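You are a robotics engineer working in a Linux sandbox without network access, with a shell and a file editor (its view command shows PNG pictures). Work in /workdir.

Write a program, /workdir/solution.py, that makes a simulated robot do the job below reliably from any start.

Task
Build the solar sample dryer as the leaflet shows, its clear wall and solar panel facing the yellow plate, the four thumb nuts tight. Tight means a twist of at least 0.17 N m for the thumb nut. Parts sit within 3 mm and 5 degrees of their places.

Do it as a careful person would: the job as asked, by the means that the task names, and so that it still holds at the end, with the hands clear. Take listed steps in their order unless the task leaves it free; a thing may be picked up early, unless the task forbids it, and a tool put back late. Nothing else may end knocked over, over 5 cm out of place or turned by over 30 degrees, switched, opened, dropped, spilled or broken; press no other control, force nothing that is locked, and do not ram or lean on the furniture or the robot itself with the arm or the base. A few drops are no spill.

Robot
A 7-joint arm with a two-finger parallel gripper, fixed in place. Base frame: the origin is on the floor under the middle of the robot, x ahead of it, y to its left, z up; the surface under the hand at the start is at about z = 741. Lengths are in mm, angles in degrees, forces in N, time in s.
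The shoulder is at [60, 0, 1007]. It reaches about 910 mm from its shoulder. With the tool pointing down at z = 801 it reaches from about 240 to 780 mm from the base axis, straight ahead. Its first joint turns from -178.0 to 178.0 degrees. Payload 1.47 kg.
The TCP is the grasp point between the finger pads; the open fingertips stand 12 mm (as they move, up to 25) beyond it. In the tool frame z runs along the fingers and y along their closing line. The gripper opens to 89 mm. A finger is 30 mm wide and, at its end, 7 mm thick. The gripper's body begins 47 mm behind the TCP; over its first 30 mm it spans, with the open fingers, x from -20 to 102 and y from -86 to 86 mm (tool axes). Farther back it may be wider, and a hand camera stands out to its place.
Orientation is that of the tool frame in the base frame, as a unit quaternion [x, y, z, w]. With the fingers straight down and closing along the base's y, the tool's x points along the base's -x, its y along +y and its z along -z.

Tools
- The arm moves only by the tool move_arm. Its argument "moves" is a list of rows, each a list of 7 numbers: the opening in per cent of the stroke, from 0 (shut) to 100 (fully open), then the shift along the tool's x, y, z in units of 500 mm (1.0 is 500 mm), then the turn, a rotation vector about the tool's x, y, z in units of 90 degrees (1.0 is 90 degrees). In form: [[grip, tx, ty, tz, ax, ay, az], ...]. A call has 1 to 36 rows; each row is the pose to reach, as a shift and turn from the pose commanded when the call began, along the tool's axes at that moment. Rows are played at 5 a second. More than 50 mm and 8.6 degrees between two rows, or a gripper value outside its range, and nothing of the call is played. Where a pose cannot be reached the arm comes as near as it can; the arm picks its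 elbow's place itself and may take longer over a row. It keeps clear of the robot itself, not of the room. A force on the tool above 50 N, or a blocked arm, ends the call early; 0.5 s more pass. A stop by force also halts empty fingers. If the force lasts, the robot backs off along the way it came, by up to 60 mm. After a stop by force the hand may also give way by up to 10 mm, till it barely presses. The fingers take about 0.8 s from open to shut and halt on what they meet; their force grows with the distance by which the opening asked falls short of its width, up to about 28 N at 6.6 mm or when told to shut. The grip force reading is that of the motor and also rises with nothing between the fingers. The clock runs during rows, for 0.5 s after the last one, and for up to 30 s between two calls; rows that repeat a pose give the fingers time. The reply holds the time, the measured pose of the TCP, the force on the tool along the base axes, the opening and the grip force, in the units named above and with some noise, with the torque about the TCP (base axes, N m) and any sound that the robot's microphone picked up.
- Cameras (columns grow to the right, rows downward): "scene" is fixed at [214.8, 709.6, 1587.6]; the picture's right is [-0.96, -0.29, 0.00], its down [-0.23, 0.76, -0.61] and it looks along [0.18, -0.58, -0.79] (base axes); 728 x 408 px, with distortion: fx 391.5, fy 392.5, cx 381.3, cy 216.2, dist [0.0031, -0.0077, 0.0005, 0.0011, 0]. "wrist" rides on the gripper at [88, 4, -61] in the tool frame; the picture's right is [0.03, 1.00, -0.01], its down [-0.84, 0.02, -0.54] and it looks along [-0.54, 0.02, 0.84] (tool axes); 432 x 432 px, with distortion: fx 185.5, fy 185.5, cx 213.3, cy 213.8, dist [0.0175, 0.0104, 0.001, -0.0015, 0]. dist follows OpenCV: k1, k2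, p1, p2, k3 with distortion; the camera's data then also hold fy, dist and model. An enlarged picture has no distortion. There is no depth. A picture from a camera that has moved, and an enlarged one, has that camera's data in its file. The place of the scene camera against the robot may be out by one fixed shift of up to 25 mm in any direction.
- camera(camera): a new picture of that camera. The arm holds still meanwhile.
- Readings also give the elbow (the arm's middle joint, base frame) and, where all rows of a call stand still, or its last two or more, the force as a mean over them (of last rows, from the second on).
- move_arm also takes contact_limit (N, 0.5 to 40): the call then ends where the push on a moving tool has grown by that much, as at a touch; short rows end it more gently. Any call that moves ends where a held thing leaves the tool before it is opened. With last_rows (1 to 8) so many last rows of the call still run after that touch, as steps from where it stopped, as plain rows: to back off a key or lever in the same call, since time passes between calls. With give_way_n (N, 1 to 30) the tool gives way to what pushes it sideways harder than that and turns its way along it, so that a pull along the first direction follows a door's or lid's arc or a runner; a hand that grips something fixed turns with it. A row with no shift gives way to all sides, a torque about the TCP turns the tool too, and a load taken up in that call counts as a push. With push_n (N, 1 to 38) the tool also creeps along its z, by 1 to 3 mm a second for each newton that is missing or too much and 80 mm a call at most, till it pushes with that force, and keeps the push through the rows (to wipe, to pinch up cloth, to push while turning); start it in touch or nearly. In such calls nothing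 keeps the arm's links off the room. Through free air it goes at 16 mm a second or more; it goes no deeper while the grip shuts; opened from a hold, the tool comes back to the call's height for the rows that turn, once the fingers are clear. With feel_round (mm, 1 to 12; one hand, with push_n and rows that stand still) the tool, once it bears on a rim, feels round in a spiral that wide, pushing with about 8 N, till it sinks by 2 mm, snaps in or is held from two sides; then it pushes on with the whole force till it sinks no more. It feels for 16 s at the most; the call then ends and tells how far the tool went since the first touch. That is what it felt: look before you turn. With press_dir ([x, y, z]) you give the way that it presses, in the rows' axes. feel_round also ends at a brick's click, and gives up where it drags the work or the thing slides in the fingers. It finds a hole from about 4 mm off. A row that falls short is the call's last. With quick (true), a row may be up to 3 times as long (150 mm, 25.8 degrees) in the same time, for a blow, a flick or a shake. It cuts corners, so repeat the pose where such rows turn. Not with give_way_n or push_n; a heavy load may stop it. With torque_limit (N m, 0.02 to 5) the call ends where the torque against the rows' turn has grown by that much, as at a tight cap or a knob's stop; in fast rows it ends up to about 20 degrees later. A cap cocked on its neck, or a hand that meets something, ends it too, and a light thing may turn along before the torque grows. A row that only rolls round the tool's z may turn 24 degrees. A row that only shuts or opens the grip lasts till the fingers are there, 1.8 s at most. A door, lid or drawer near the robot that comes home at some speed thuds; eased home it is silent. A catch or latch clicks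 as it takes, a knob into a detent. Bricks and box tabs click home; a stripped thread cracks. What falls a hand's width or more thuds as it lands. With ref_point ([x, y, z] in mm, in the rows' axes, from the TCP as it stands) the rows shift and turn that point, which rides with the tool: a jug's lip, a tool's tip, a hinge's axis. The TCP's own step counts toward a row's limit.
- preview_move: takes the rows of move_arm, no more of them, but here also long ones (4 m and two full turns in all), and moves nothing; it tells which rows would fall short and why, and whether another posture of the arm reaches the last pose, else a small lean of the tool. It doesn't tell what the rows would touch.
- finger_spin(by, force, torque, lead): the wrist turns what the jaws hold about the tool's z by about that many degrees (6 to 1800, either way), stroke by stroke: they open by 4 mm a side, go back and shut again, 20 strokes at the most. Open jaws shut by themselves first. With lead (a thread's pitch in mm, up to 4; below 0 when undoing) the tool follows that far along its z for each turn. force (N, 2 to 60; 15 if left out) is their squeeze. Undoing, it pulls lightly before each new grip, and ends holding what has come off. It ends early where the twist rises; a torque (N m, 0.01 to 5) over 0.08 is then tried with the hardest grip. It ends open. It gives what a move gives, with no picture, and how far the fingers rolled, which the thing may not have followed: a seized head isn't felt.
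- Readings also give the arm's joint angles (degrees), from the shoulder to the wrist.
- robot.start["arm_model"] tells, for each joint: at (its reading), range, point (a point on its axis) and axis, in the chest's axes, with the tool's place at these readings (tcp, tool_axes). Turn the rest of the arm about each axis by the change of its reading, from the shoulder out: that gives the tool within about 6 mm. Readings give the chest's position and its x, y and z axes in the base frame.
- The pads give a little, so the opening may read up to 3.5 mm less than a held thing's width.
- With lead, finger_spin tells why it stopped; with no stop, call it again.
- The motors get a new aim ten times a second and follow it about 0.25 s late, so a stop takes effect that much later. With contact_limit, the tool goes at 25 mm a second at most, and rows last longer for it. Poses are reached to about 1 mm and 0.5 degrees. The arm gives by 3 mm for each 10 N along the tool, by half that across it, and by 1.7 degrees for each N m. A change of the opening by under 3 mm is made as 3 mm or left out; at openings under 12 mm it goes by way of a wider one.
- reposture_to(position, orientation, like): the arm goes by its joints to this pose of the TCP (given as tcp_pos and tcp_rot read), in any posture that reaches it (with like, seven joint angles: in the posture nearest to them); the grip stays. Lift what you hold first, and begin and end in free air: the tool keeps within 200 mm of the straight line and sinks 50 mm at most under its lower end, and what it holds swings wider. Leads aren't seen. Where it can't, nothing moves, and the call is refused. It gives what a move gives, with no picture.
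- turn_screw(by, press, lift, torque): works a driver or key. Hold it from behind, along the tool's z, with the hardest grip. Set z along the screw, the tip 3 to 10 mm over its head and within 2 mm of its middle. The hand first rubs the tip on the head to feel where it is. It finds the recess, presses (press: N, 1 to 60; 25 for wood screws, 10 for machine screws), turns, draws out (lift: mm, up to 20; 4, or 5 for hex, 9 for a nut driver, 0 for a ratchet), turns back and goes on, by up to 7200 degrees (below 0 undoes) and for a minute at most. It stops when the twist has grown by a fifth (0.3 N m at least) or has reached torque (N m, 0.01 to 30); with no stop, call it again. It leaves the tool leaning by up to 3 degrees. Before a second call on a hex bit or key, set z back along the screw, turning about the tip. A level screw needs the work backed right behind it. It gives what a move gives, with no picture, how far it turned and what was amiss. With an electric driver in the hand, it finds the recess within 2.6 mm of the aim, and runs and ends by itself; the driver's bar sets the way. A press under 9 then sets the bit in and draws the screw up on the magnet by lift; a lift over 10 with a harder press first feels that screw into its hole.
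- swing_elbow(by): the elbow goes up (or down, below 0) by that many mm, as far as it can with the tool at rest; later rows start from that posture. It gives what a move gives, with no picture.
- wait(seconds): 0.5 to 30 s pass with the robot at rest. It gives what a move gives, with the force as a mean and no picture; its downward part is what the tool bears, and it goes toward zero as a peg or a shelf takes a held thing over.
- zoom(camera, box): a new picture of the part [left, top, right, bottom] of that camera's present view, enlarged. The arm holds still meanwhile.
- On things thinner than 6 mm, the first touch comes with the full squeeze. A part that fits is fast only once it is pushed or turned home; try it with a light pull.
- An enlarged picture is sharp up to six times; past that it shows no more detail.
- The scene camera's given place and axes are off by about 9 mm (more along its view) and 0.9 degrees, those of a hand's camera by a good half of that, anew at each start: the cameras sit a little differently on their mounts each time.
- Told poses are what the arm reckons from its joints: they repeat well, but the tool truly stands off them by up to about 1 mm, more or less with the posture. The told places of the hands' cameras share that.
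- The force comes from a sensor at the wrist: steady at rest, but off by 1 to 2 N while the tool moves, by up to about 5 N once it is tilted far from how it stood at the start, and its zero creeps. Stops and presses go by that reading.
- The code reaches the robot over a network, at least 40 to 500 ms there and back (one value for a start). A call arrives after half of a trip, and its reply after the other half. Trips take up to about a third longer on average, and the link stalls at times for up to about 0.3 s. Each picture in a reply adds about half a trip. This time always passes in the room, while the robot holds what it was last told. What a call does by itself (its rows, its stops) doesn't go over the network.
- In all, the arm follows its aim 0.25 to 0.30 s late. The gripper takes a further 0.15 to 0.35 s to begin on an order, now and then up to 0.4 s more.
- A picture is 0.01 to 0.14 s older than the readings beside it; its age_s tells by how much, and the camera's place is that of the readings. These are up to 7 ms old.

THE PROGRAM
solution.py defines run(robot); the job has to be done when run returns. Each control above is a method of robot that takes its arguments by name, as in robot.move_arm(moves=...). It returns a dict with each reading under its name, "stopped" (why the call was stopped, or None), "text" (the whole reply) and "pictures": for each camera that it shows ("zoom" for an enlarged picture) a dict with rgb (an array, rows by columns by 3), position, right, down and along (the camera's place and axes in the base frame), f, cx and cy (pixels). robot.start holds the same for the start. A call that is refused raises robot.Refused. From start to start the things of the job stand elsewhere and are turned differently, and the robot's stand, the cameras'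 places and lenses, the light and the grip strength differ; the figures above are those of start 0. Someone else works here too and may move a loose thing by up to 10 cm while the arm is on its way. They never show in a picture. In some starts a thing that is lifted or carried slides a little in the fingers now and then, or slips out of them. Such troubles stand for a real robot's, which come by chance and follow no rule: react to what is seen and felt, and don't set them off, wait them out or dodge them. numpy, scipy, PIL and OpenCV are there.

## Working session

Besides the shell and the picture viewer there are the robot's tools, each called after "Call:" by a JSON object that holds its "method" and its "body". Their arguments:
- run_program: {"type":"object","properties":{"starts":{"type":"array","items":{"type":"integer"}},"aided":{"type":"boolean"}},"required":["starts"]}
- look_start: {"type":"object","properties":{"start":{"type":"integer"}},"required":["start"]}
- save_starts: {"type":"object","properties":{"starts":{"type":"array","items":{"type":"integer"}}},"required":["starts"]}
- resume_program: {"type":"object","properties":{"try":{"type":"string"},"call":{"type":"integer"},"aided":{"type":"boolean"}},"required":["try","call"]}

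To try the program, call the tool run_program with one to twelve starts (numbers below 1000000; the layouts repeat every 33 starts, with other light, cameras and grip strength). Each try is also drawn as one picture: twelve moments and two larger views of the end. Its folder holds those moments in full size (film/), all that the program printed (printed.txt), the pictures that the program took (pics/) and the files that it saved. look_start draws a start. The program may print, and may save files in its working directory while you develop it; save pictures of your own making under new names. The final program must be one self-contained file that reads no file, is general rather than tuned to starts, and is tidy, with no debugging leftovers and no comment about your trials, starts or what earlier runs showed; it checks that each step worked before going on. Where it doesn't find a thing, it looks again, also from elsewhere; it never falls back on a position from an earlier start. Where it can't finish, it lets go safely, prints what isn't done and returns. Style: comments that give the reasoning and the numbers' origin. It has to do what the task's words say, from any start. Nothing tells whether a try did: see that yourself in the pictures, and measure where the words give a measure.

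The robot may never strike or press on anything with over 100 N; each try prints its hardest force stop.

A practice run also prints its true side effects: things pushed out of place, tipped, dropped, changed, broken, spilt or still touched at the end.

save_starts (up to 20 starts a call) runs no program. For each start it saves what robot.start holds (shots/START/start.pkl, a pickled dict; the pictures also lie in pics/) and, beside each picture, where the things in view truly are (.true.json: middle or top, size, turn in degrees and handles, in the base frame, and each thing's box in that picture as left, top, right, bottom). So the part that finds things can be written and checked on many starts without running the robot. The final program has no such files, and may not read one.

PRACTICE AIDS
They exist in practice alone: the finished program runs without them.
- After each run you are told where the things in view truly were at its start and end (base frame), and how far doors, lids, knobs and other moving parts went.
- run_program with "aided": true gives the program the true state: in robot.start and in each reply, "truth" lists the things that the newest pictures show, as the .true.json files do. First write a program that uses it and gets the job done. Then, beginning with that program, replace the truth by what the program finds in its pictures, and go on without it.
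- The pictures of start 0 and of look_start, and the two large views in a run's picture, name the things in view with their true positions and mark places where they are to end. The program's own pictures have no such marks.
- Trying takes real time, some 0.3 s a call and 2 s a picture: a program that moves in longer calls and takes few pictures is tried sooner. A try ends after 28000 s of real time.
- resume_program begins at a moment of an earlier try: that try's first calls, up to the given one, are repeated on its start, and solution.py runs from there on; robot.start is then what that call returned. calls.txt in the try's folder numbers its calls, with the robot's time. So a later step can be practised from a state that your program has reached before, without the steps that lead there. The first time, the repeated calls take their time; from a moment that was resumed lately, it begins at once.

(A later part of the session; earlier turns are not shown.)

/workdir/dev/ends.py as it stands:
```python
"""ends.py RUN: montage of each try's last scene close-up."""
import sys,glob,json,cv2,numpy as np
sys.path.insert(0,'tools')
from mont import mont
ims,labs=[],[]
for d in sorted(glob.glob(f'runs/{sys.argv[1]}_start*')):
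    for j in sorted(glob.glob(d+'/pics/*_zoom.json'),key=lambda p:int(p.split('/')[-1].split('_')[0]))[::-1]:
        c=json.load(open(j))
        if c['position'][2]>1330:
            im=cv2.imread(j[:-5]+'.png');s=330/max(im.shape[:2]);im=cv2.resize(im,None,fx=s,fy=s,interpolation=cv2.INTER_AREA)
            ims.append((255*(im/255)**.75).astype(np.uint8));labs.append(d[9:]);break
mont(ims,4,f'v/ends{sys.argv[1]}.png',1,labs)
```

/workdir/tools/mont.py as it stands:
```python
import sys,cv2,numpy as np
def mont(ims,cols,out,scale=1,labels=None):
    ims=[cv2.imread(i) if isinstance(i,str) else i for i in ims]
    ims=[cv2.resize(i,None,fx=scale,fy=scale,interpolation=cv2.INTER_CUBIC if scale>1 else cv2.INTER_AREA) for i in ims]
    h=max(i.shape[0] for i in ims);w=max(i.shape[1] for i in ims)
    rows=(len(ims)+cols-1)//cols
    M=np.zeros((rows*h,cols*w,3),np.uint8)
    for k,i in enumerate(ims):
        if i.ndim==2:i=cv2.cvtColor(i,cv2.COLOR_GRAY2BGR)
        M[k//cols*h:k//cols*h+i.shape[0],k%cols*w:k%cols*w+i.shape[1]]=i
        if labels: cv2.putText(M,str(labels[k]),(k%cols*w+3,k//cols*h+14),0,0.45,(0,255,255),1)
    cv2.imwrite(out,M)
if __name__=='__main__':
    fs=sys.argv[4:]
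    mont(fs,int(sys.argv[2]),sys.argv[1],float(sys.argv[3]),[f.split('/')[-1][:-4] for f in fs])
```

```bash
cd /workdir && cat src/e_arm.py src/i_look.py | grep -v "#DBG"
```

```text
# ---------------------------------------------------------------------------------------------
# Moving the arm and taking pictures
# ---------------------------------------------------------------------------------------------

ROW_UNITS = np.array([500, 500, 500, 90, 90, 90])


def straight(start, goal, step=40.0):
    """Poses along a straight line, a row apart, without the start."""
    six = to_twist(inv(start) @ goal)
    count = int(max(np.linalg.norm(six[:3]) / step, np.linalg.norm(six[3:]) / 7.5)) + 1
    return [start @ from_twist(six * k / count) for k in range(1, count + 1)]


def round_robot(start, goal):
    """Poses along a way that sweeps round the robot, a row apart, without the start."""
    a, b = to_polar(start), to_polar(goal)
    probes = [from_polar(a + (b - a) * k / 8) for k in range(9)]
    count = int(8 * np.max(np.array([gap(p, q) for p, q in zip(probes, probes[1:])]) / [42, 7])) + 1
    return [from_polar(a + (b - a) * k / count) for k in range(1, count + 1)]


def eased(pose, height):
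    """The pose lifted to that height, and drawn in or out as far as the arm's reach demands."""
    if height <= pose[2, 3]:
        return pose
    outward = unit((pose[:3, 3] - SHOULDER) * [1, 1, 0])
    shifts = np.outer(sorted(ticks(240, 3), key=abs), outward) + (height - pose[2, 3]) * UP
    poses = from_twists(shifts, 0 * shifts) @ pose
    return poses[(strain(poses) < max(1.0, strain(pose) + 0.02)).argmax()]


def withdrawn(pose, distance):
    """A tool pose moved upward in the plane of its pads, so that they slide along a part."""
    closing = pose[:3, 1]
    return shift(*distance * unit(UP - closing * closing[2])) @ pose


def sidestep(pose, distance):
    """A tool pose moved along its closing line, to the side where the arm reaches more easily."""
    easy = at_bearing(bearing_of(pose[:3, 3])[0], 520, pose[2, 3])
    side = np.sign(dot(pose[:3, 1], easy - pose[:3, 3]))
    return shift(*side * distance * unit(pose[:3, 1] * [1, 1, 0])) @ pose


def circling(radius):
    """Points once round a circle, and its middle."""
    return [(radius * np.cos(a), radius * np.sin(a)) for a in np.radians(range(0, 361, 45))] + [(0, 0)]


class Arm:
    """Rows count from the commanded pose, which no reading gives, so it is tracked as `aim`."""

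    def __init__(self, robot):
        self.robot = robot
        self.note(robot.start)
        self.aim, self.opening = self.pose, STROKE

    def note(self, reply):
        self.reply = reply
        self.pose = shift(*reply["tcp_pos"])
        self.pose[:3, :3] = Rotation.from_quat(reply["tcp_rot"]).as_matrix()
        self.joints, self.elbow = np.array(reply["joint angles"]), np.array(reply["elbow"])
        self.force = np.array(reply.get("mean force") or reply["contact_force"])
        self.torque, self.width = np.array(reply["ft_torque"]), reply["gripper_width"]
        return reply

    def short_of(self, goal, limits=(8, 3)):
        return np.greater(gap(goal, self.pose), limits).any()

    def play(self, poses, **options):
        """Plays poses as rows, and tells whether the hand got to the last one."""
        if "quick" not in options:
            poses = [p for a, b in zip([self.aim] + poses, poses) for p in straight(a, b, 48)]
        for first in range(0, len(poses), 20):  # keeps a call's turn well under half a turn
            part = poses[first:first + 20]
            rows = [[100 * self.opening / STROKE, *to_twist(inv(self.aim) @ p) / ROW_UNITS] for p in part]
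            reply = self.note(self.robot.move_arm(moves=np.array(rows).tolist(), **options))
            if not reply["stopped"] and self.short_of(part[-1]):  # the arm may still be catching up
                self.note(self.robot.wait(seconds=1))
            if reply["stopped"] or self.short_of(part[-1]):
                # The command is left as far along the rows as the hand got.
                way = [p for a, b in zip([self.aim] + part, part) if gap(a, self.pose)[0] < 60
                       for p in [a] + straight(a, b, 0.3)]
                self.aim = min(way, key=lambda p: sum(gap(p, self.pose)), default=self.pose)
                if sum(gap(self.aim, self.pose)) > 3:
                    self.aim = self.pose
                return False
            self.aim = part[-1]
        return True

    def line(self, goal, step=40.0, **options):
        return self.play(straight(self.aim, goal, step), **options)

    def rest(self, rows=2):
        self.play([self.aim] * rows)

    def true_up(self):
        """A stop by force can leave `aim` a little out. In free air that shows, as poses are
        otherwise reached to 1 mm and half a degree."""
        goal, limits = self.aim, (1.6, 0.8)
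        if self.short_of(goal, limits):
            self.rest()
        if self.short_of(goal, limits):
            self.aim = self.pose
            self.line(goal)

    def set_opening(self, opening):
        self.opening = float(np.clip(opening, 0, STROKE))
        self.rest(3)

    def reposture(self, goal):
        """Goes to the pose with the elbow up, the posture that posture() reckons with."""
        self.note(self.robot.reposture_to(
            position=goal[:3, 3].tolist(), like=posture(goal)[0].tolist(),
            orientation=Rotation.from_matrix(goal[:3, :3]).as_quat().tolist()))
        self.aim = goal if gap(goal, self.pose)[0] < 2 else self.pose

    def link_boxes(self):
        """Generous boxes round the links, to tell what they hide from the scene camera."""
        flange = apply(self.pose, [0, 0, -WRIST_BEHIND])
        boxes = []
        for a, b in ((SHOULDER - 300 * UP, SHOULDER), (SHOULDER, self.elbow), (self.elbow, flange)):
            frame = shift(*a) @ turn(*unit(np.cross(UP, b - a)) * angle_between(UP, b - a))
            boxes.append(box(130, 130, (-60, np.linalg.norm(b - a) + 50), frame))
        return boxes


class Cameras:
    def __init__(self, robot, arm):
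        self.robot, self.arm = robot, arm
        self.lenses = robot.start["pictures"]
        self.mounts = [inv(arm.pose) @ camera_pose(self.lenses["wrist"])]
        self.mount = self.mounts[0]
        self.correction = {"wrist": np.eye(4), "scene": np.eye(4)}

    def hand(self, opening):
        return hand_boxes(opening, self.mount @ self.correction["wrist"])

    def view(self, camera, points, margin=0.0):
        """An enlarged picture that holds the points, and `margin` mm round them, as far as it can."""
        lens, arm = self.lenses[camera], self.arm
        pose = arm.pose @ self.mount if camera == "wrist" else camera_pose(lens)
        local = apply(inv(pose @ self.correction[camera]), np.atleast_2d(points))
        depth, size = np.maximum(local[:, 2:], 20), np.array(lens["rgb"].shape[1::-1])
        centre = np.array([lens["cx"], lens["cy"]])
        low = np.clip(centre + lens["f"] * ((local[:, :2] - margin) / depth).min(0), 0, size)
        high = np.clip(centre + lens["f"] * ((local[:, :2] + margin) / depth).max(0), 0, size)
        half = size / 2 * np.clip(((high - low) / size).max(), 1 / 6, 0.99)  # sharp up to six times
        middle = np.clip((low + high) / 2, half + 0.1, size - half - 0.1)
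        reply = self.robot.zoom(camera=camera, box=np.r_[middle - half, middle + half].tolist())
        picture, tool = reply["pictures"]["zoom"], arm.pose
        if camera == "wrist":
            # The camera's pose is told with more digits than the tool's; rounding averages out.
            self.mounts.append(inv(arm.pose) @ camera_pose(picture))
            first = self.mounts[0]
            self.mount = first @ from_twist(np.mean([to_twist(inv(first) @ m) for m in self.mounts[:40]], 0))
            tool = arm.pose = camera_pose(picture) @ inv(self.mount)
        robot = placed(tool, self.hand(arm.width)) + (arm.link_boxes() if camera == "scene" else [])
        # The scene camera sees the hand's true place, which is up to a millimetre off the told one.
        return View(picture, self.correction[camera], robot, 0.15 if camera == "wrist" else 1.0)
# ---------------------------------------------------------------------------------------------
# Getting about and looking round
# ---------------------------------------------------------------------------------------------

class Scout:
    def __init__(self, robot):
        self.robot = robot
        self.arm = Arm(robot)
        self.cameras = Cameras(robot, self.arm)
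        self.world = World()
        self.finder = Finder(self.world)
        self.eyes = ["wrist"]  # the cameras that are calibrated
        self.held, self.hold, self.held_width = None, None, 0.0  # hold: the part's pose on the tool
        self.retries = 0  # each one moves the viewpoints, so that a second look shows something new

    def move(self, poses, **options):
        """Plays poses like Arm.play, and raises Trouble if the held part has gone."""
        arrived = self.arm.play(poses, **options)
        if self.held and ("left the tool" in (self.arm.reply["stopped"] or "")
                          or self.arm.width < 0.4 * self.held_width):
            part = self.part_with()
            self.world.things.remove(part)
            raise Trouble(f"the {part.name} slipped out", part.middle)
        return arrived

    def part_with(self):
        part, self.held = self.held, None
        part.pose = self.arm.pose @ self.hold
        self.finder.let_go = Thing(part.name, part.shape, inv(self.world.dryer.pose) @ part.pose)
        return part

    def rooms(self, poses):
        """The room round the hand, and what it holds, at each of these poses."""
        boxes = self.cameras.hand(max(self.arm.width, self.arm.opening))
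        body = Body(boxes + (placed(self.hold, self.held.shape.boxes) if self.held else []))
        return (self.world.room(body, pose, self.world.besides(self.held)) for pose in poses)

    def travel(self, goal):
        """Rises as far as needed, sweeps round the robot and comes down on the goal."""
        start = self.arm.aim
        for height in min(start[2, 3], goal[2, 3]) + np.arange(0, 400, 25):
            up, down = ([end] + [eased(end, h) for h in np.arange(height, end[2, 3], -35)[::-1]]
                        for end in (start, goal))
            way = round_robot(up[-1], down[-1])
            if all(room > 20 for room in self.rooms(up[-1:] + way)):
                break
        if not self.move(up[1:] + way + down[::-1] + [goal]):
            raise Trouble("the arm did not get where it was sent", self.arm.pose[:3, 3])
        self.arm.true_up()

    def hover(self, pose, least):
        """Travels to the lowest free place that lies at least so far over a pose."""
        poses = [eased(raised(withdrawn(pose, 25), -25), pose[2, 3] + h) for h in range(least, 300, 12)]
        self.travel(next((p for p, room in zip(poses, self.rooms(poses)) if room > 12), poses[-1]))

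    def place_camera(self, point, yaw, lean):
        """The tool pose that puts the hand's camera at that point."""
        pose = pointing_down([0, 0, 0], yaw, lean)
        return shift(*point - apply(pose, self.cameras.mount[:3, 3])) @ pose

    def vantage(self, eye, target):
        """An easy tool pose with the camera at `eye`, in which the hand hides little round the target."""
        ring, hand = target + 90 * CORNERS * [1, 1, 0.3], self.cameras.hand(STROKE)

        def cost(pose):
            seen = apply(inv(pose @ self.cameras.mount), ring)
            lost = (np.abs(seen[:, :2]).max(1) > seen[:, 2]) | hidden(ring, eye, placed(pose, hand))
            return (lost.mean() + strain(pose)**4 + angle_between(seen.mean(0), UP) / 200
                    + np.abs(posture(pose)[0][[4, 6]]) @ [1 / 150, 1 / 400])

        return min((self.place_camera(eye, bearing_of(eye)[0] + roll, lean)
                    for roll in ticks(90, 30) for lean in range(0, 50, 8)), key=cost)

    def raise_elbow(self, aloft=False):
        """The arm picks its elbow's place itself. Once that has wandered, reach can't be foretold."""
        if abs(self.arm.joints[2]) > 25 or abs(self.arm.joints[4]) > 125:
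            bearing = to_polar(self.arm.aim)[0]
            high = self.place_camera(at_bearing(bearing, 500, self.world.bench + 420), bearing, 23)
            if self.world.things and not aloft:
                with suppress(Trouble):  # with its elbow astray, the arm may fall a little short
                    self.travel(high)
            self.arm.reposture(high)

    def sweep(self, bearings, distance, height, lean, margin):
        """Pictures of the bench from an arc round the robot."""
        views = []
        for bearing in np.add(bearings, wrap(9 * self.retries, 24)):
            self.raise_elbow(aloft=bool(views))
            spot = at_bearing(bearing, distance, self.world.bench)
            self.travel(self.place_camera(spot + height * UP, bearing, lean))
            views.append(self.cameras.view("wrist", spot, margin))
            views[-1].doubt = 0.5  # the arm's own error changes along the arc
        return views

    def survey(self, fallen=False):
        """Takes stock of all that lies within reach."""
        self.arm.opening = STROKE
        views = (self.sweep(np.linspace(105, -75, 10), 430, 410, 12, 240)
                 + self.sweep(np.linspace(-75, 105, 15), 680, 450, 30, 255))
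        self.finder.take_stock(views, fallen)

    def look_round(self, point):
        """Takes stock within 190 mm of a place, from its four sides and from above."""
        self.arm.opening = STROKE
        target, (bearing, distance), views = np.r_[point[:2], self.world.bench + 40], bearing_of(point), []
        places = [(-85, -70, 0), (-85, 70, 0), (0, 0, 0), (85, 70, 0), (85, -70, 0)]
        for aside, out, _ in apply(turn(z=wrap(19 * self.retries, 50)), places):
            eye = at_bearing(bearing + np.degrees(aside / max(distance, 300)),
                             np.clip(distance, 310, 650) + out, self.world.bench + 365)
            self.raise_elbow()
            self.hover(raised(self.vantage(eye, target), -30), 30)
            views.append(self.cameras.view("wrist", target, 175))
            views[-1].doubt = 0.3
        views += [self.cameras.view(camera, target, 150) for camera in self.eyes[1:]]
        self.finder.take_stock(views, fallen=True)

    def search(self, names):
        """Looks in ever more places until nothing of those names is missing."""
        # First everywhere, then at each side of the dryer, which hides what lies beside it.
        sides = [None, (170, 0, 0), (0, 150, 0), (-170, 0, 0), (0, -150, 0)]
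        while missing := [name for name in names if name in self.world.missing()]:
            if not sides:
                raise Hopeless(f"the {missing[0]} was not found")
            self.retries += 1
            if (side := sides.pop(0)) is None:
                self.survey(fallen=True)
            elif self.world.named("base"):
                self.look_round(apply(self.world.dryer.pose, side))

    def calibrate_hand_camera(self):
        """Finds the base, and from several sides of it the camera's true seat on the hand, the
        kit's scale and the bench's height."""
        world = self.world
        views = self.sweep(range(90, -61, -30), 500, 440, 23, 330)
        spotted = [(*self.finder.spot_base(view), view) for view in views]
        base, _, view = max(spotted, key=lambda entry: entry[1])
        if base is None:
            raise Trouble("the base was not found")
        ray = base.pose[:3, 3] - view.eye
        foot = view.eye + ray * (ROUGH_BENCH - view.eye[2]) / ray[2]
        rough, views, sightings = shift(*foot) @ turn(z=heading(base.pose[:3, 0])), [], []
        for side, lean, out, height in ((0, 25, 0, 360), (-80, 20, 0, 350), (-130, 0, 90, 320),
                                        (0, 0, 70, 320), (0, 20, -90, 350), (80, 20, 0, 350),
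                                        (130, 0, 90, 320), (30, 25, 0, 450)):
            yaw = bearing_of(foot)[0] + side
            self.travel(self.place_camera(foot + apply(turn(z=yaw), [out, 0, height]), yaw, lean))
            views.append(self.cameras.view("wrist", apply(rough, base.shape.skin), 25))
            views[-1].doubt = 0.3
            sightings.append(self.finder.spot_base(views[-1])[0])
        pairs = [(view, seen.pose) for view, seen in zip(views, sightings)
                 if seen and max(gap(rough, seen.pose)) < 60]
        if len(pairs) < 4:
            raise Trouble("the base was not seen from enough sides")

        def place(x, view):
            """x: the camera's error (six numbers), the base's shift and turn, and its growth."""
            return (view.pose @ inv(from_twist(x[:6])) @ inv(view.pose)
                    @ rough @ shift(*x[6:9]) @ turn(z=x[9]) @ np.diag([1 + x[10]] * 3 + [1]))

        def misses(x):
            corners = CORNERS * [85, 65, 20] + 40 * UP
            errors = [view.project(apply(place(x, view), corners)) - view.project(apply(pose, corners))
                      for view, pose in pairs]
            return np.r_[np.ravel(errors), x / spread]

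        spread = np.array([6, 6, 9, 0.6, 0.6, 0.6, 15, 15, 10, 5, 0.04])
        first = least_squares(misses, np.zeros(11), loss="soft_l1", x_scale=spread).x
        x, share, _ = fit_edges(base.shape, views, lambda x, view: place(first + x, view), spread, [],
                                (2.5, 1.5, 1, 0.6, 0.4))
        x += first
        if share < 0.3:
            raise Trouble("the pictures of the base do not agree")
        pose = rough @ shift(*x[6:9]) @ turn(z=x[9])
        self.cameras.correction["wrist"] = from_twist(x[:6])
        world.set_sizes(world.scale * (1 + x[10]), pose[2, 3])
        world.things, world.rear = [Thing("base", world.shapes["base"], pose)], pose[:3, 1]

    def calibrate_scene_camera(self):
        """Corrects the scene camera's pose until it sees things where the hand's camera does."""
        world, cameras = self.world, self.cameras
        base, marks = world.dryer, world.named("rack", "roof", "screen", "holder", "post")
        everything = base.shape
        for thing in marks:
            everything = everything.joined(thing.shape, inv(base.pose) @ thing.pose)
        others = [b for thing in world.besides(base) if thing not in marks for b in thing.boxes]

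        def correct(shape, views, start, spread, hiding):
            frame = shift(*start[:3, 3] - views[0].eye) @ views[0].pose
            for view in views:
                view.doubt = 0.01 if view is views[0] else 0.7
            x, share, _ = fit_edges(shape, views, lambda x, _: frame @ from_twist(x) @ inv(frame) @ start,
                                    spread, hiding, (4, 3, 2, 1.5, 1, 0.6))
            seen = frame @ from_twist(x) @ inv(frame) @ start
            cameras.correction["scene"] = (cameras.correction["scene"] @ inv(views[0].pose)
                                           @ base.pose @ inv(seen) @ views[0].pose)
            return share > 0.25

        bearing = bearing_of(base.middle)[0]
        away = np.sign(wrap(bearing - bearing_of(cameras.lenses["scene"]["position"])[0]))
        for aside in (60, -60, 100):  # places for the arm, to be out of the picture
            cameras.correction["scene"] = np.eye(4)
            parked = np.clip(bearing + away * aside, -90, 115)
            self.travel(from_polar([parked, 440, world.bench + 340, 0, 0, 0]))
            view = cameras.view("scene", base.skin, 55)
            poses = variations(base.pose, view.pose, ticks(60, 2), ticks(60, 2), ticks(25, 25), [0], [0], [0])
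            start = best_of(base.shape, [view], poses, base.pose, world.round_about(base), 2)
            if correct(base.shape, [view], start, (5, 5, 15, 1, 1, 1), world.round_about(base)):
                views = [cameras.view("scene", thing.skin, 20)
                         for thing in [base] + world.named("rack", "roof", "screen")]
                if correct(everything, views, base.pose, (1, 1, 5, 0.4, 0.4, 0.2), others):
                    self.eyes.append("scene")
                    return

    def align_scene_camera(self, wrist, scene=None):
        """Keeps the scene camera in step with the hand's one, whose sight a held part may block.
        Half of each difference is taken, which averages over the arm's postures."""
        world, dryer = self.world, self.world.dryer
        if scene and world.agreement(dryer, [wrist]).sureness > Finder.FOUND:
            scene.doubt = 0.01
            x, share, _ = fit_edges(dryer.shape, [scene], lambda x, _: shift(*x) @ dryer.pose, (1, 1, 1),
                                    world.round_about(dryer), (2.5, 1.5, 1, 0.6))
            if share > 0.3:
                self.cameras.correction["scene"] @= inv(scene.pose) @ shift(*-x / 2) @ scene.pose
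```

```bash
cd /workdir && cp solution.py bak/final_v3.py && awk 'length>110' solution.py | wc -l
```

```text
0
```

Call:
{"method": "run_program", "body": {"starts": [176,177,178,179,180,181,182,183,184,185,186,187], "aided": false}}

```text
start 176: the program ran to its end; ended at 1723 s after 581 calls; force stops 0; side effects: none; picture: runs/041_start176/film.png
truly, at the start (base frame, mm): dryer base middle [398.0, 334.0, 798.0], turned -41.0 degrees; grooved post middle [640.0, 383.0, 781.0], turned -150.0 degrees; grooved post middle [501.0, 439.0, 781.0], turned 30.0 degrees; grooved post middle [689.0, 212.0, 781.0], turned -103.0 degrees; grooved post middle [495.0, 206.0, 781.0], turned -64.0 degrees; louvred wall middle [218.0, 523.0, 782.0], turned -38.0 degrees; louvred wall middle [241.0, 552.0, 782.0], turned -38.0 degrees; clear wall middle [263.0, 580.0, 782.0], turned -38.0 degrees; black wall middle [285.0, 608.0, 782.0], turned -38.0 degrees; drying screen middle [117.0, 454.0, 753.0], turned -71.0 degrees; drying screen middle [-3.0, 613.0, 753.0], turned -121.0 degrees; dryer roof middle [563.0, 111.0, 747.0], turned -137.0 degrees; dryer fan middle [571.0, 296.0, 748.0], turned 5.0 degrees; square mast middle [710.0, 65.0, 777.0], turned -38.0 degrees; solar panel middle [857.0, 124.0, 756.0], turned 54.0 degrees; thumb nut middle [320.0, 213.0, 741.0], turned -128.0 degrees
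truly, at the end (base frame, mm): dryer base middle [398.0, 334.0, 798.0], turned -41.0 degrees; grooved post middle [292.0, 342.0, 798.0], turned -131.0 degrees; grooved post middle [504.0, 327.0, 798.0], turned 48.0 degrees; grooved post middle [418.0, 230.0, 798.0], turned -41.0 degrees; louvred wall middle [461.0, 279.0, 800.0], turned -131.0 degrees; drying screen middle [398.0, 335.0, 812.0], turned 138.0 degrees; dryer roof middle [398.0, 335.0, 858.0], turned -41.0 degrees; dryer fan middle [398.0, 335.0, 865.0], turned 49.0 degrees; square mast middle [437.0, 380.0, 889.0], turned -42.0 degrees; solar panel middle [437.0, 379.0, 931.0], turned -41.0 degrees; thumb nut middle [504.0, 327.0, 858.0], turned 3.0 degrees; thumb nut middle [377.0, 439.0, 858.0], turned 74.0 degrees; thumb nut middle [292.0, 342.0, 858.0], turned -108.0 degrees; thumb nut middle [419.0, 230.0, 858.0], turned -91.0 degrees
The dryer is built and its four nuts are tight.

start 177: the program ran to its end; ended at 2081 s after 700 calls; force stops 0; side effects: none; picture: runs/041_start177/film.png
truly, at the start (base frame, mm): dryer base middle [471.0, 56.0, 794.0], turned -157.0 degrees; grooved post middle [611.0, -235.0, 778.0], turned 46.0 degrees; grooved post middle [750.0, -294.0, 778.0], turned 10.0 degrees; grooved post middle [667.0, -121.0, 778.0], turned -157.0 degrees; grooved post middle [574.0, -21.0, 778.0], turned -152.0 degrees; louvred wall middle [438.0, 315.0, 779.0], turned -76.0 degrees; louvred wall middle [471.0, 324.0, 779.0], turned -76.0 degrees; clear wall middle [504.0, 332.0, 779.0], turned -76.0 degrees; black wall middle [537.0, 341.0, 779.0], turned -76.0 degrees; drying screen middle [335.0, 258.0, 752.0], turned 103.0 degrees;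 drying screen middle [380.0, 507.0, 752.0], turned -30.0 degrees; dryer roof middle [464.0, -191.0, 746.0], turned -81.0 degrees; dryer fan middle [598.0, -140.0, 747.0], turned 65.0 degrees; square mast middle [550.0, -348.0, 775.0], turned -76.0 degrees; solar panel middle [704.0, -197.0, 755.0], turned 86.0 degrees; thumb nut middle [339.0, -46.0, 740.0], turned 113.0 degrees
truly, at the end (base frame, mm): dryer base middle [471.0, 57.0, 794.0], turned -157.0 degrees; grooved post middle [373.0, 82.0, 794.0], turned -67.0 degrees; grooved post middle [568.0, 32.0, 794.0], turned -157.0 degrees; grooved post middle [421.0, -31.0, 794.0], turned -66.0 degrees; louvred wall middle [397.0, 26.0, 796.0], turned 113.0 degrees; black wall middle [494.0, 1.0, 796.0], turned -157.0 degrees; drying screen middle [472.0, 57.0, 808.0], turned 23.0 degrees; dryer roof middle [472.0, 57.0, 851.0], turned -157.0 degrees; dryer fan middle [472.0, 57.0, 858.0], turned 113.0 degrees; solar panel middle [493.0, 5.0, 919.0], turned -157.0 degrees; thumb nut middle [421.0, -31.0, 851.0], turned 72.0 degrees; thumb nut middle [373.0, 81.0, 851.0], turned -174.0 degrees; thumb nut middle [568.0, 32.0, 851.0], turned -27.0 degrees; thumb nut middle [520.0, 144.0, 851.0], turned 179.0 degrees
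Trying again, as the post slipped out.
Trying again, as the fingers did not shut squarely on the screen.
Trying again, as the nut slipped out.
Trying again, as the fingers met something.
The dryer is built and its four nuts are tight.

start 178: the program ran to its end; ended at 1592 s after 565 calls; force stops 0; side effects: none; picture: runs/041_start178/film.png
truly, at the start (base frame, mm): dryer base middle [482.0, -5.0, 798.0], turned -81.0 degrees; grooved post middle [647.0, 54.0, 782.0], turned -79.0 degrees; grooved post middle [603.0, -121.0, 782.0], turned 113.0 degrees; grooved post middle [690.0, 7.0, 782.0], turned 79.0 degrees; grooved post middle [614.0, -54.0, 782.0], turned -64.0 degrees; louvred wall middle [494.0, 265.0, 782.0], turned -88.0 degrees; louvred wall middle [529.0, 266.0, 782.0], turned -88.0 degrees; clear wall middle [599.0, 268.0, 782.0], turned -88.0 degrees; black wall middle [564.0, 267.0, 782.0], turned -88.0 degrees; drying screen middle [317.0, 254.0, 754.0], turned -87.0 degrees; drying screen middle [405.0, 447.0, 754.0], turned 120.0 degrees; dryer roof middle [414.0, -243.0, 748.0], turned -103.0 degrees; dryer fan middle [577.0, -263.0, 749.0], turned -164.0 degrees; square mast middle [485.0, -395.0, 778.0], turned -101.0 degrees; solar panel middle [539.0, -476.0, 757.0], turned -158.0 degrees; thumb nut middle [401.0, 224.0, 742.0], turned -22.0 degrees
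truly, at the end (base frame, mm): dryer base middle [482.0, -5.0, 798.0], turned -81.0 degrees; grooved post middle [531.0, 87.0, 798.0], turned -81.0 degrees; grooved post middle [406.0, 67.0, 798.0], turned -171.0 degrees; grooved post middle [433.0, -96.0, 798.0], turned 99.0 degrees; louvred wall middle [468.0, 77.0, 800.0], turned -171.0 degrees; clear wall middle [419.0, -14.0, 800.0], turned 99.0 degrees; dryer roof middle [482.0, -5.0, 857.0], turned -80.0 degrees; dryer fan middle [482.0, -5.0, 864.0], turned -171.0 degrees; square mast middle [540.0, 5.0, 887.0], turned -80.0 degrees; solar panel middle [538.0, 5.0, 928.0], turned -81.0 degrees; thumb nut middle [531.0, 87.0, 857.0], turned 150.0 degrees; thumb nut middle [558.0, -76.0, 857.0], turned -130.0 degrees; thumb nut middle [406.0, 67.0, 857.0], turned -23.0 degrees; thumb nut middle [432.0, -97.0, 857.0], turned -112.0 degrees
The dryer is built and its four nuts are tight.

start 179: the program ran to its end; ended at 1571 s after 582 calls; force stops 0; side effects: none; picture: runs/041_start179/film.png
truly, at the start (base frame, mm): dryer base middle [449.0, 230.0, 793.0], turned -65.0 degrees; grooved post middle [606.0, 160.0, 777.0], turned 125.0 degrees; grooved post middle [685.0, 239.0, 777.0], turned 18.0 degrees; grooved post middle [586.0, 113.0, 777.0], turned -46.0 degrees; grooved post middle [373.0, 78.0, 777.0], turned -162.0 degrees; louvred wall middle [451.0, 458.0, 778.0], turned -75.0 degrees; louvred wall middle [484.0, 466.0, 778.0], turned -75.0 degrees; clear wall middle [548.0, 484.0, 778.0], turned 105.0 degrees; black wall middle [516.0, 475.0, 778.0], turned 105.0 degrees; drying screen middle [337.0, 414.0, 751.0], turned 159.0 degrees; drying screen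 middle [299.0, 637.0, 751.0], turned 142.0 degrees; dryer roof middle [483.0, -62.0, 745.0], turned -90.0 degrees; dryer fan middle [751.0, -7.0, 746.0], turned -54.0 degrees; square mast middle [570.0, -204.0, 773.0], turned -75.0 degrees; solar panel middle [712.0, -184.0, 754.0], turned -35.0 degrees; thumb nut middle [444.0, 592.0, 739.0], turned 117.0 degrees
truly, at the end (base frame, mm): dryer base middle [448.0, 230.0, 793.0], turned -65.0 degrees; grooved post middle [537.0, 185.0, 793.0], turned 114.0 degrees; grooved post middle [427.0, 133.0, 793.0], turned -65.0 degrees; grooved post middle [359.0, 276.0, 793.0], turned -155.0 degrees; louvred wall middle [482.0, 160.0, 794.0], turned -155.0 degrees; clear wall middle [393.0, 206.0, 794.0], turned 116.0 degrees; drying screen middle [449.0, 232.0, 771.0], turned 116.0 degrees; drying screen middle [447.0, 231.0, 806.0], turned 115.0 degrees; dryer roof middle [448.0, 231.0, 849.0], turned -65.0 degrees; dryer fan middle [448.0, 231.0, 856.0], turned -64.0 degrees; square mast middle [499.0, 254.0, 877.0], turned -65.0 degrees; solar panel middle [498.0, 254.0, 916.0], turned -65.0 degrees; thumb nut middle [359.0, 276.0, 849.0], turned -161.0 degrees; thumb nut middle [536.0, 185.0, 849.0], turned 152.0 degrees; thumb nut middle [469.0, 328.0, 849.0], turned -55.0 degrees; thumb nut middle [427.0, 133.0, 849.0], turned -46.0 degrees
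Trying again, as the fan is not where it was seen.
The dryer is built and its four nuts are tight.

start 180: the program ran to its end; ended at 1675 s after 586 calls; force stops 0; side effects: none; picture: runs/041_start180/film.png
truly, at the start (base frame, mm): dryer base middle [564.0, 227.0, 806.0], turned -66.0 degrees; grooved post middle [871.0, 101.0, 789.0], turned -165.0 degrees; grooved post middle [476.0, -40.0, 789.0], turned 124.0 degrees; grooved post middle [755.0, 177.0, 789.0], turned 81.0 degrees; grooved post middle [625.0, -216.0, 789.0], turned -28.0 degrees; louvred wall middle [414.0, 430.0, 790.0], turned -54.0 degrees; louvred wall middle [443.0, 450.0, 790.0], turned -54.0 degrees; clear wall middle [471.0, 470.0, 790.0], turned -54.0 degrees; black wall middle [499.0, 491.0, 790.0], turned -54.0 degrees; drying screen middle [324.0, 310.0, 762.0], turned -24.0 degrees; drying screen middle [272.0, 630.0, 762.0], turned 135.0 degrees; dryer roof middle [629.0, -66.0, 756.0], turned -35.0 degrees; dryer fan middle [799.0, 70.0, 757.0], turned 57.0 degrees; square mast middle [759.0, -147.0, 785.0], turned -54.0 degrees; solar panel middle [895.0, -172.0, 765.0], turned 12.0 degrees; thumb nut middle [427.0, 87.0, 750.0], turned 40.0 degrees
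truly, at the end (base frame, mm): dryer base middle [564.0, 227.0, 806.0], turned -66.0 degrees; grooved post middle [473.0, 277.0, 806.0], turned 113.0 degrees; grooved post middle [655.0, 177.0, 806.0], turned 112.0 degrees; grooved post middle [539.0, 126.0, 806.0], turned 24.0 degrees; louvred wall middle [596.0, 151.0, 807.0], turned -156.0 degrees; clear wall middle [506.0, 200.0, 807.0], turned 114.0 degrees; drying screen middle [564.0, 226.0, 783.0], turned -66.0 degrees; drying screen middle [564.0, 226.0, 820.0], turned 114.0 degrees; dryer roof middle [564.0, 228.0, 865.0], turned -66.0 degrees; dryer fan middle [564.0, 227.0, 871.0], turned 114.0 degrees; square mast middle [617.0, 251.0, 894.0], turned 24.0 degrees; solar panel middle [616.0, 250.0, 935.0], turned -66.0 degrees; thumb nut middle [473.0, 277.0, 864.0], turned 63.0 degrees; thumb nut middle [539.0, 126.0, 864.0], turned -119.0 degrees; thumb nut middle [655.0, 177.0, 865.0], turned -11.0 degrees; thumb nut middle [589.0, 328.0, 865.0], turned 101.0 degrees
Trying again, as the clear wall slipped out.
The dryer is built and its four nuts are tight.

start 181: the program ran to its end; ended at 1610 s after 584 calls; force stops 0; side effects: none; picture: runs/041_start181/film.png
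truly, at the start (base frame, mm): dryer base middle [283.0, 469.0, 801.0], turned -36.0 degrees; grooved post middle [391.0, 541.0, 785.0], turned -127.0 degrees; grooved post middle [539.0, 159.0, 785.0], turned 173.0 degrees; grooved post middle [106.0, 371.0, 785.0], turned 116.0 degrees; grooved post middle [730.0, 265.0, 785.0], turned -103.0 degrees; louvred wall middle [72.0, 633.0, 786.0], turned -33.0 degrees; louvred wall middle [91.0, 662.0, 786.0], turned -33.0 degrees; clear wall middle [109.0, 690.0, 786.0], turned -33.0 degrees; black wall middle [128.0, 718.0, 786.0], turned -33.0 degrees; drying screen middle [37.0, 482.0, 759.0], turned -122.0 degrees; drying screen middle [-112.0, 678.0, 759.0], turned 40.0 degrees; dryer roof middle [430.0, 257.0, 753.0], turned -41.0 degrees; dryer fan middle [681.0, 511.0, 754.0], turned 117.0 degrees; square mast middle [601.0, 219.0, 782.0], turned -33.0 degrees; solar panel middle [689.0, 360.0, 758.0], turned -13.0 degrees; thumb nut middle [188.0, 387.0, 747.0], turned 0.0 degrees
truly, at the end (base frame, mm): dryer base middle [283.0, 469.0, 801.0], turned -36.0 degrees; grooved post middle [183.0, 467.0, 801.0], turned -126.0 degrees; grooved post middle [255.0, 566.0, 801.0], turned 54.0 degrees; grooved post middle [311.0, 373.0, 801.0], turned -36.0 degrees; louvred wall middle [219.0, 516.0, 803.0], turned -126.0 degrees; clear wall middle [247.0, 420.0, 803.0], turned -36.0 degrees; drying screen middle [283.0, 469.0, 779.0], turned 144.0 degrees; drying screen middle [284.0, 470.0, 815.0], turned 143.0 degrees; dryer roof middle [284.0, 470.0, 858.0], turned -36.0 degrees; dryer fan middle [284.0, 470.0, 865.0], turned -126.0 degrees; square mast middle [317.0, 515.0, 887.0], turned -36.0 degrees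; solar panel middle [317.0, 514.0, 926.0], turned -36.0 degrees; thumb nut middle [255.0, 566.0, 858.0], turned -79.0 degrees; thumb nut middle [182.0, 467.0, 858.0], turned -26.0 degrees; thumb nut middle [384.0, 471.0, 858.0], turned -120.0 degrees; thumb nut middle [311.0, 373.0, 858.0], turned -121.0 degrees
The dryer is built and its four nuts are tight.

start 182: the program ran to its end; ended at 1828 s after 667 calls; force stops 0; side effects: none; picture: runs/041_start182/film.png
truly, at the start (base frame, mm): dryer base middle [417.0, 385.0, 804.0], turned 50.0 degrees; grooved post middle [548.0, 300.0, 788.0], turned 106.0 degrees; grooved post middle [676.0, 129.0, 788.0], turned -25.0 degrees; grooved post middle [291.0, 146.0, 788.0], turned 160.0 degrees; grooved post middle [607.0, 42.0, 788.0], turned -51.0 degrees; louvred wall middle [264.0, 539.0, 788.0], turned -54.0 degrees; louvred wall middle [292.0, 560.0, 788.0], turned -54.0 degrees; clear wall middle [321.0, 581.0, 788.0], turned -54.0 degrees; black wall middle [350.0, 602.0, 788.0], turned -54.0 degrees; drying screen middle [168.0, 493.0, 759.0], turned 27.0 degrees; drying screen middle [47.0, 702.0, 759.0], turned 36.0 degrees; dryer roof middle [476.0, 23.0, 753.0], turned -51.0 degrees; dryer fan middle [610.0, 242.0, 754.0], turned -17.0 degrees; square mast middle [615.0, -34.0, 784.0], turned -54.0 degrees; solar panel middle [776.0, 55.0, 763.0], turned -126.0 degrees; thumb nut middle [190.0, 278.0, 748.0], turned -44.0 degrees
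truly, at the end (base frame, mm): dryer base middle [417.0, 386.0, 804.0], turned 50.0 degrees; grooved post middle [421.0, 492.0, 804.0], turned 140.0 degrees; grooved post middle [413.0, 280.0, 804.0], turned 50.0 degrees; grooved post middle [314.0, 363.0, 804.0], turned 140.0 degrees; louvred wall middle [362.0, 323.0, 806.0], turned 140.0 degrees; black wall middle [367.0, 428.0, 806.0], turned -130.0 degrees; drying screen middle [417.0, 387.0, 819.0], turned 50.0 degrees; dryer roof middle [417.0, 386.0, 864.0], turned 50.0 degrees; dryer fan middle [417.0, 387.0, 871.0], turned 50.0 degrees; square mast middle [372.0, 424.0, 894.0], turned -40.0 degrees; solar panel middle [372.0, 424.0, 936.0], turned 50.0 degrees; thumb nut middle [314.0, 362.0, 864.0], turned 107.0 degrees; thumb nut middle [520.0, 409.0, 864.0], turned 79.0 degrees; thumb nut middle [421.0, 491.0, 864.0], turned 70.0 degrees; thumb nut middle [412.0, 280.0, 864.0], turned -6.0 degrees
Trying again, as the post slipped out.
The dryer is built and its four nuts are tight.

start 183: the program ran to its end; ended at 1981 s after 625 calls; force stops 0; side effects: none; picture: runs/041_start183/film.png
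truly, at the start (base frame, mm): dryer base middle [461.0, 32.0, 805.0], turned 10.0 degrees; grooved post middle [561.0, -68.0, 788.0], turned -128.0 degrees; grooved post middle [604.0, 7.0, 788.0], turned 23.0 degrees; grooved post middle [565.0, -156.0, 788.0], turned 47.0 degrees; grooved post middle [657.0, -94.0, 788.0], turned -47.0 degrees; louvred wall middle [462.0, 300.0, 789.0], turned -82.0 degrees; louvred wall middle [497.0, 304.0, 789.0], turned -82.0 degrees; clear wall middle [532.0, 309.0, 789.0], turned -82.0 degrees; black wall middle [567.0, 314.0, 789.0], turned -82.0 degrees; drying screen middle [351.0, 227.0, 760.0], turned -65.0 degrees; drying screen middle [333.0, 432.0, 760.0], turned 116.0 degrees; dryer roof middle [408.0, -236.0, 754.0], turned 105.0 degrees; dryer fan middle [660.0, -176.0, 755.0], turned -13.0 degrees; square mast middle [498.0, -372.0, 784.0], turned -82.0 degrees; solar panel middle [617.0, -438.0, 764.0], turned -148.0 degrees; thumb nut middle [650.0, 49.0, 749.0], turned 165.0 degrees
truly, at the end (base frame, mm): dryer base middle [461.0, 33.0, 805.0], turned 10.0 degrees; grooved post middle [368.0, 81.0, 805.0], turned -80.0 degrees; grooved post middle [390.0, -44.0, 805.0], turned 100.0 degrees; grooved post middle [554.0, -15.0, 805.0], turned 11.0 degrees; louvred wall middle [379.0, 19.0, 806.0], turned 100.0 degrees; clear wall middle [472.0, -30.0, 806.0], turned -170.0 degrees; drying screen middle [461.0, 33.0, 782.0], turned -170.0 degrees; drying screen middle [462.0, 33.0, 819.0], turned 10.0 degrees; dryer roof middle [462.0, 33.0, 864.0], turned 10.0 degrees; dryer fan middle [461.0, 33.0, 871.0], turned 10.0 degrees; square mast middle [451.0, 91.0, 894.0], turned 10.0 degrees; solar panel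 middle [452.0, 89.0, 935.0], turned 10.0 degrees; thumb nut middle [532.0, 110.0, 864.0], turned -65.0 degrees; thumb nut middle [554.0, -16.0, 864.0], turned -55.0 degrees; thumb nut middle [368.0, 81.0, 864.0], turned -117.0 degrees; thumb nut middle [390.0, -45.0, 864.0], turned -10.0 degrees
Trying again, as the nut slipped out.
The dryer is built and its four nuts are tight.

start 184: the program ran to its end; ended at 1950 s after 638 calls; force stops 0; side effects: none; picture: runs/041_start184/film.png
truly, at the start (base frame, mm): dryer base middle [498.0, -40.0, 805.0], turned -90.0 degrees; grooved post middle [315.0, 88.0, 789.0], turned -71.0 degrees; grooved post middle [306.0, -105.0, 789.0], turned -4.0 degrees; grooved post middle [576.0, -258.0, 789.0], turned 175.0 degrees; grooved post middle [373.0, -566.0, 789.0], turned 21.0 degrees; louvred wall middle [509.0, 206.0, 789.0], turned -96.0 degrees; louvred wall middle [543.0, 202.0, 789.0], turned -96.0 degrees; clear wall middle [577.0, 198.0, 789.0], turned -96.0 degrees; black wall middle [611.0, 195.0, 789.0], turned -96.0 degrees; drying screen middle [373.0, 223.0, 762.0], turned 162.0 degrees; drying screen middle [481.0, 425.0, 762.0], turned 147.0 degrees; dryer roof middle [374.0, -273.0, 756.0], turned -86.0 degrees; dryer fan middle [628.0, -70.0, 757.0], turned -121.0 degrees; square mast middle [382.0, -455.0, 785.0], turned -96.0 degrees; solar panel middle [562.0, -460.0, 765.0], turned -172.0 degrees; thumb nut middle [233.0, -268.0, 750.0], turned 80.0 degrees
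truly, at the end (base frame, mm): dryer base middle [498.0, -40.0, 805.0], turned -90.0 degrees; grooved post middle [436.0, 41.0, 805.0], turned 0.0 degrees; grooved post middle [560.0, -119.0, 805.0], turned 178.0 degrees; grooved post middle [438.0, -121.0, 805.0], turned 90.0 degrees; louvred wall middle [498.0, -120.0, 806.0], turned -179.0 degrees; clear wall middle [436.0, -39.0, 806.0], turned 91.0 degrees; drying screen middle [499.0, -39.0, 783.0], turned 91.0 degrees; drying screen middle [497.0, -38.0, 818.0], turned 91.0 degrees; dryer roof middle [497.0, -39.0, 862.0], turned -89.0 degrees; dryer fan middle [498.0, -39.0, 869.0], turned -89.0 degrees; square mast middle [555.0, -38.0, 891.0], turned 1.0 degrees; solar panel middle [553.0, -38.0, 931.0], turned -89.0 degrees; thumb nut middle [437.0, -120.0, 862.0], turned -21.0 degrees; thumb nut middle [559.0, 41.0, 862.0], turned 178.0 degrees; thumb nut middle [436.0, 41.0, 862.0], turned 29.0 degrees; thumb nut middle [560.0, -120.0, 862.0], turned -168.0 degrees
Trying again, as the black wall slipped out.
Trying again, as the nut slipped out.
Trying again, as the nut slipped out.
The dryer is built and its four nuts are tight.

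start 185: the program ran to its end; ended at 1862 s after 680 calls; force stops 0; side effects: none; picture: runs/041_start185/film.png
truly, at the start (base frame, mm): dryer base middle [443.0, 52.0, 796.0], turned 86.0 degrees; grooved post middle [660.0, -125.0, 779.0], turned 3.0 degrees; grooved post middle [557.0, -434.0, 779.0], turned -140.0 degrees; grooved post middle [534.0, -93.0, 779.0], turned -95.0 degrees; grooved post middle [575.0, -68.0, 779.0], turned -11.0 degrees; louvred wall middle [467.0, 290.0, 780.0], turned -82.0 degrees; louvred wall middle [502.0, 292.0, 780.0], turned -82.0 degrees; clear wall middle [572.0, 305.0, 780.0], turned -82.0 degrees; black wall middle [537.0, 300.0, 780.0], turned -82.0 degrees; drying screen middle [342.0, 241.0, 751.0], turned -157.0 degrees; drying screen middle [355.0, 446.0, 751.0], turned -51.0 degrees; dryer roof middle [394.0, -181.0, 746.0], turned -3.0 degrees; dryer fan middle [796.0, -243.0, 747.0], turned 174.0 degrees; square mast middle [504.0, -381.0, 775.0], turned -82.0 degrees; solar panel middle [698.0, -213.0, 755.0], turned 115.0 degrees; thumb nut middle [320.0, -31.0, 740.0], turned 52.0 degrees
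truly, at the end (base frame, mm): dryer base middle [443.0, 53.0, 796.0], turned 86.0 degrees; grooved post middle [502.0, -34.0, 796.0], turned -4.0 degrees; grooved post middle [512.0, 132.0, 796.0], turned -94.0 degrees; grooved post middle [385.0, 140.0, 796.0], turned -93.0 degrees; grooved post middle [374.0, -26.0, 796.0], turned -4.0 degrees; louvred wall middle [450.0, 136.0, 798.0], turned 176.0 degrees; black wall middle [380.0, 57.0, 798.0], turned -94.0 degrees; dryer roof middle [444.0, 53.0, 855.0], turned 86.0 degrees; dryer fan middle [443.0, 53.0, 862.0], turned 177.0 degrees; square mast middle [385.0, 56.0, 885.0], turned -4.0 degrees; solar panel middle [386.0, 55.0, 927.0], turned 86.0 degrees; thumb nut middle [374.0, -27.0, 855.0], turned -128.0 degrees; thumb nut middle [385.0, 140.0, 855.0], turned 135.0 degrees; thumb nut middle [512.0, 132.0, 855.0], turned -148.0 degrees; thumb nut middle [501.0, -35.0, 855.0], turned -27.0 degrees
Trying again, as the nut is not where it was seen.
The dryer is built and its four nuts are tight.

start 186: the program ran to its end; ended at 1753 s after 599 calls; force stops 0; side effects: none; picture: runs/041_start186/film.png
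truly, at the start (base frame, mm): dryer base middle [482.0, 180.0, 798.0], turned -160.0 degrees; grooved post middle [679.0, 95.0, 781.0], turned 114.0 degrees; grooved post middle [856.0, 52.0, 781.0], turned -44.0 degrees; grooved post middle [614.0, 302.0, 781.0], turned -89.0 degrees; grooved post middle [619.0, 242.0, 781.0], turned -78.0 degrees; louvred wall middle [456.0, 373.0, 782.0], turned -60.0 degrees; louvred wall middle [486.0, 390.0, 782.0], turned -60.0 degrees; clear wall middle [517.0, 408.0, 782.0], turned -60.0 degrees; black wall middle [547.0, 426.0, 782.0], turned -60.0 degrees; drying screen middle [327.0, 344.0, 753.0], turned -75.0 degrees; drying screen middle [190.0, 543.0, 753.0], turned -136.0 degrees; dryer roof middle [597.0, -120.0, 747.0], turned 130.0 degrees; dryer fan middle [638.0, -325.0, 748.0], turned -103.0 degrees; square mast middle [746.0, -234.0, 777.0], turned -60.0 degrees; solar panel middle [770.0, -95.0, 757.0], turned -63.0 degrees; thumb nut middle [248.0, 282.0, 742.0], turned -168.0 degrees
truly, at the end (base frame, mm): dryer base middle [482.0, 180.0, 798.0], turned -159.0 degrees; grooved post middle [382.0, 211.0, 798.0], turned -159.0 degrees; grooved post middle [537.0, 269.0, 798.0], turned -69.0 degrees; grooved post middle [427.0, 92.0, 798.0], turned -69.0 degrees; louvred wall middle [405.0, 151.0, 799.0], turned -69.0 degrees; clear wall middle [460.0, 240.0, 799.0], turned -159.0 degrees; drying screen middle [483.0, 182.0, 775.0], turned 21.0 degrees; drying screen middle [483.0, 181.0, 812.0], turned -159.0 degrees; dryer roof middle [483.0, 181.0, 857.0], turned -159.0 degrees; dryer fan middle [483.0, 181.0, 863.0], turned 21.0 degrees; square mast middle [504.0, 126.0, 886.0], turned 21.0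 degrees; solar panel middle [504.0, 127.0, 927.0], turned -159.0 degrees; thumb nut middle [537.0, 269.0, 857.0], turned -110.0 degrees; thumb nut middle [582.0, 151.0, 857.0], turned -144.0 degrees; thumb nut middle [427.0, 92.0, 857.0], turned -71.0 degrees; thumb nut middle [382.0, 210.0, 857.0], turned 20.0 degrees
Trying again, as the fan slipped out.
The dryer is built and its four nuts are tight.

start 187: the program ran to its end; ended at 1575 s after 570 calls; force stops 0; side effects: none; picture: runs/041_start187/film.png
truly, at the start (base frame, mm): dryer base middle [484.0, -56.0, 809.0], turned -72.0 degrees; grooved post middle [528.0, -344.0, 793.0], turned 61.0 degrees; grooved post middle [575.0, -262.0, 793.0], turned 21.0 degrees; grooved post middle [600.0, -317.0, 793.0], turned -9.0 degrees; grooved post middle [605.0, -165.0, 793.0], turned -174.0 degrees; louvred wall middle [527.0, 178.0, 793.0], turned -92.0 degrees; louvred wall middle [562.0, 177.0, 793.0], turned -92.0 degrees; clear wall middle [597.0, 176.0, 793.0], turned -92.0 degrees; black wall middle [632.0, 175.0, 793.0], turned -92.0 degrees; drying screen middle [382.0, 160.0, 765.0], turned -166.0 degrees; drying screen middle [450.0, 395.0, 765.0], turned 54.0 degrees; dryer roof middle [398.0, -308.0, 759.0], turned -103.0 degrees; dryer fan middle [522.0, -566.0, 760.0], turned -145.0 degrees; square mast middle [475.0, -478.0, 789.0], turned -85.0 degrees; solar panel middle [348.0, -484.0, 768.0], turned -150.0 degrees; thumb nut middle [646.0, -41.0, 753.0], turned -99.0 degrees
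truly, at the end (base frame, mm): dryer base middle [483.0, -55.0, 809.0], turned -72.0 degrees; grooved post middle [397.0, 3.0, 809.0], turned 108.0 degrees; grooved post middle [517.0, 43.0, 809.0], turned 110.0 degrees; grooved post middle [450.0, -154.0, 809.0], turned 18.0 degrees; louvred wall middle [457.0, 23.0, 811.0], turned -162.0 degrees; clear wall middle [424.0, -76.0, 811.0], turned 108.0 degrees; drying screen middle [483.0, -55.0, 823.0], turned -72.0 degrees; dryer roof middle [484.0, -56.0, 868.0], turned -72.0 degrees; dryer fan middle [484.0, -56.0, 875.0], turned -72.0 degrees; square mast middle [539.0, -38.0, 897.0], turned 18.0 degrees; solar panel middle [539.0, -38.0, 938.0], turned -72.0 degrees; thumb nut middle [569.0, -114.0, 868.0], turned 126.0 degrees; thumb nut middle [397.0, 3.0, 868.0], turned -70.0 degrees; thumb nut middle [449.0, -154.0, 868.0], turned 16.0 degrees; thumb nut middle [517.0, 43.0, 868.0], turned -53.0 degrees
The dryer is built and its four nuts are tight.
```

```bash
cd /workdir; python dev/ends.py 041
```

```text
(no output)
```

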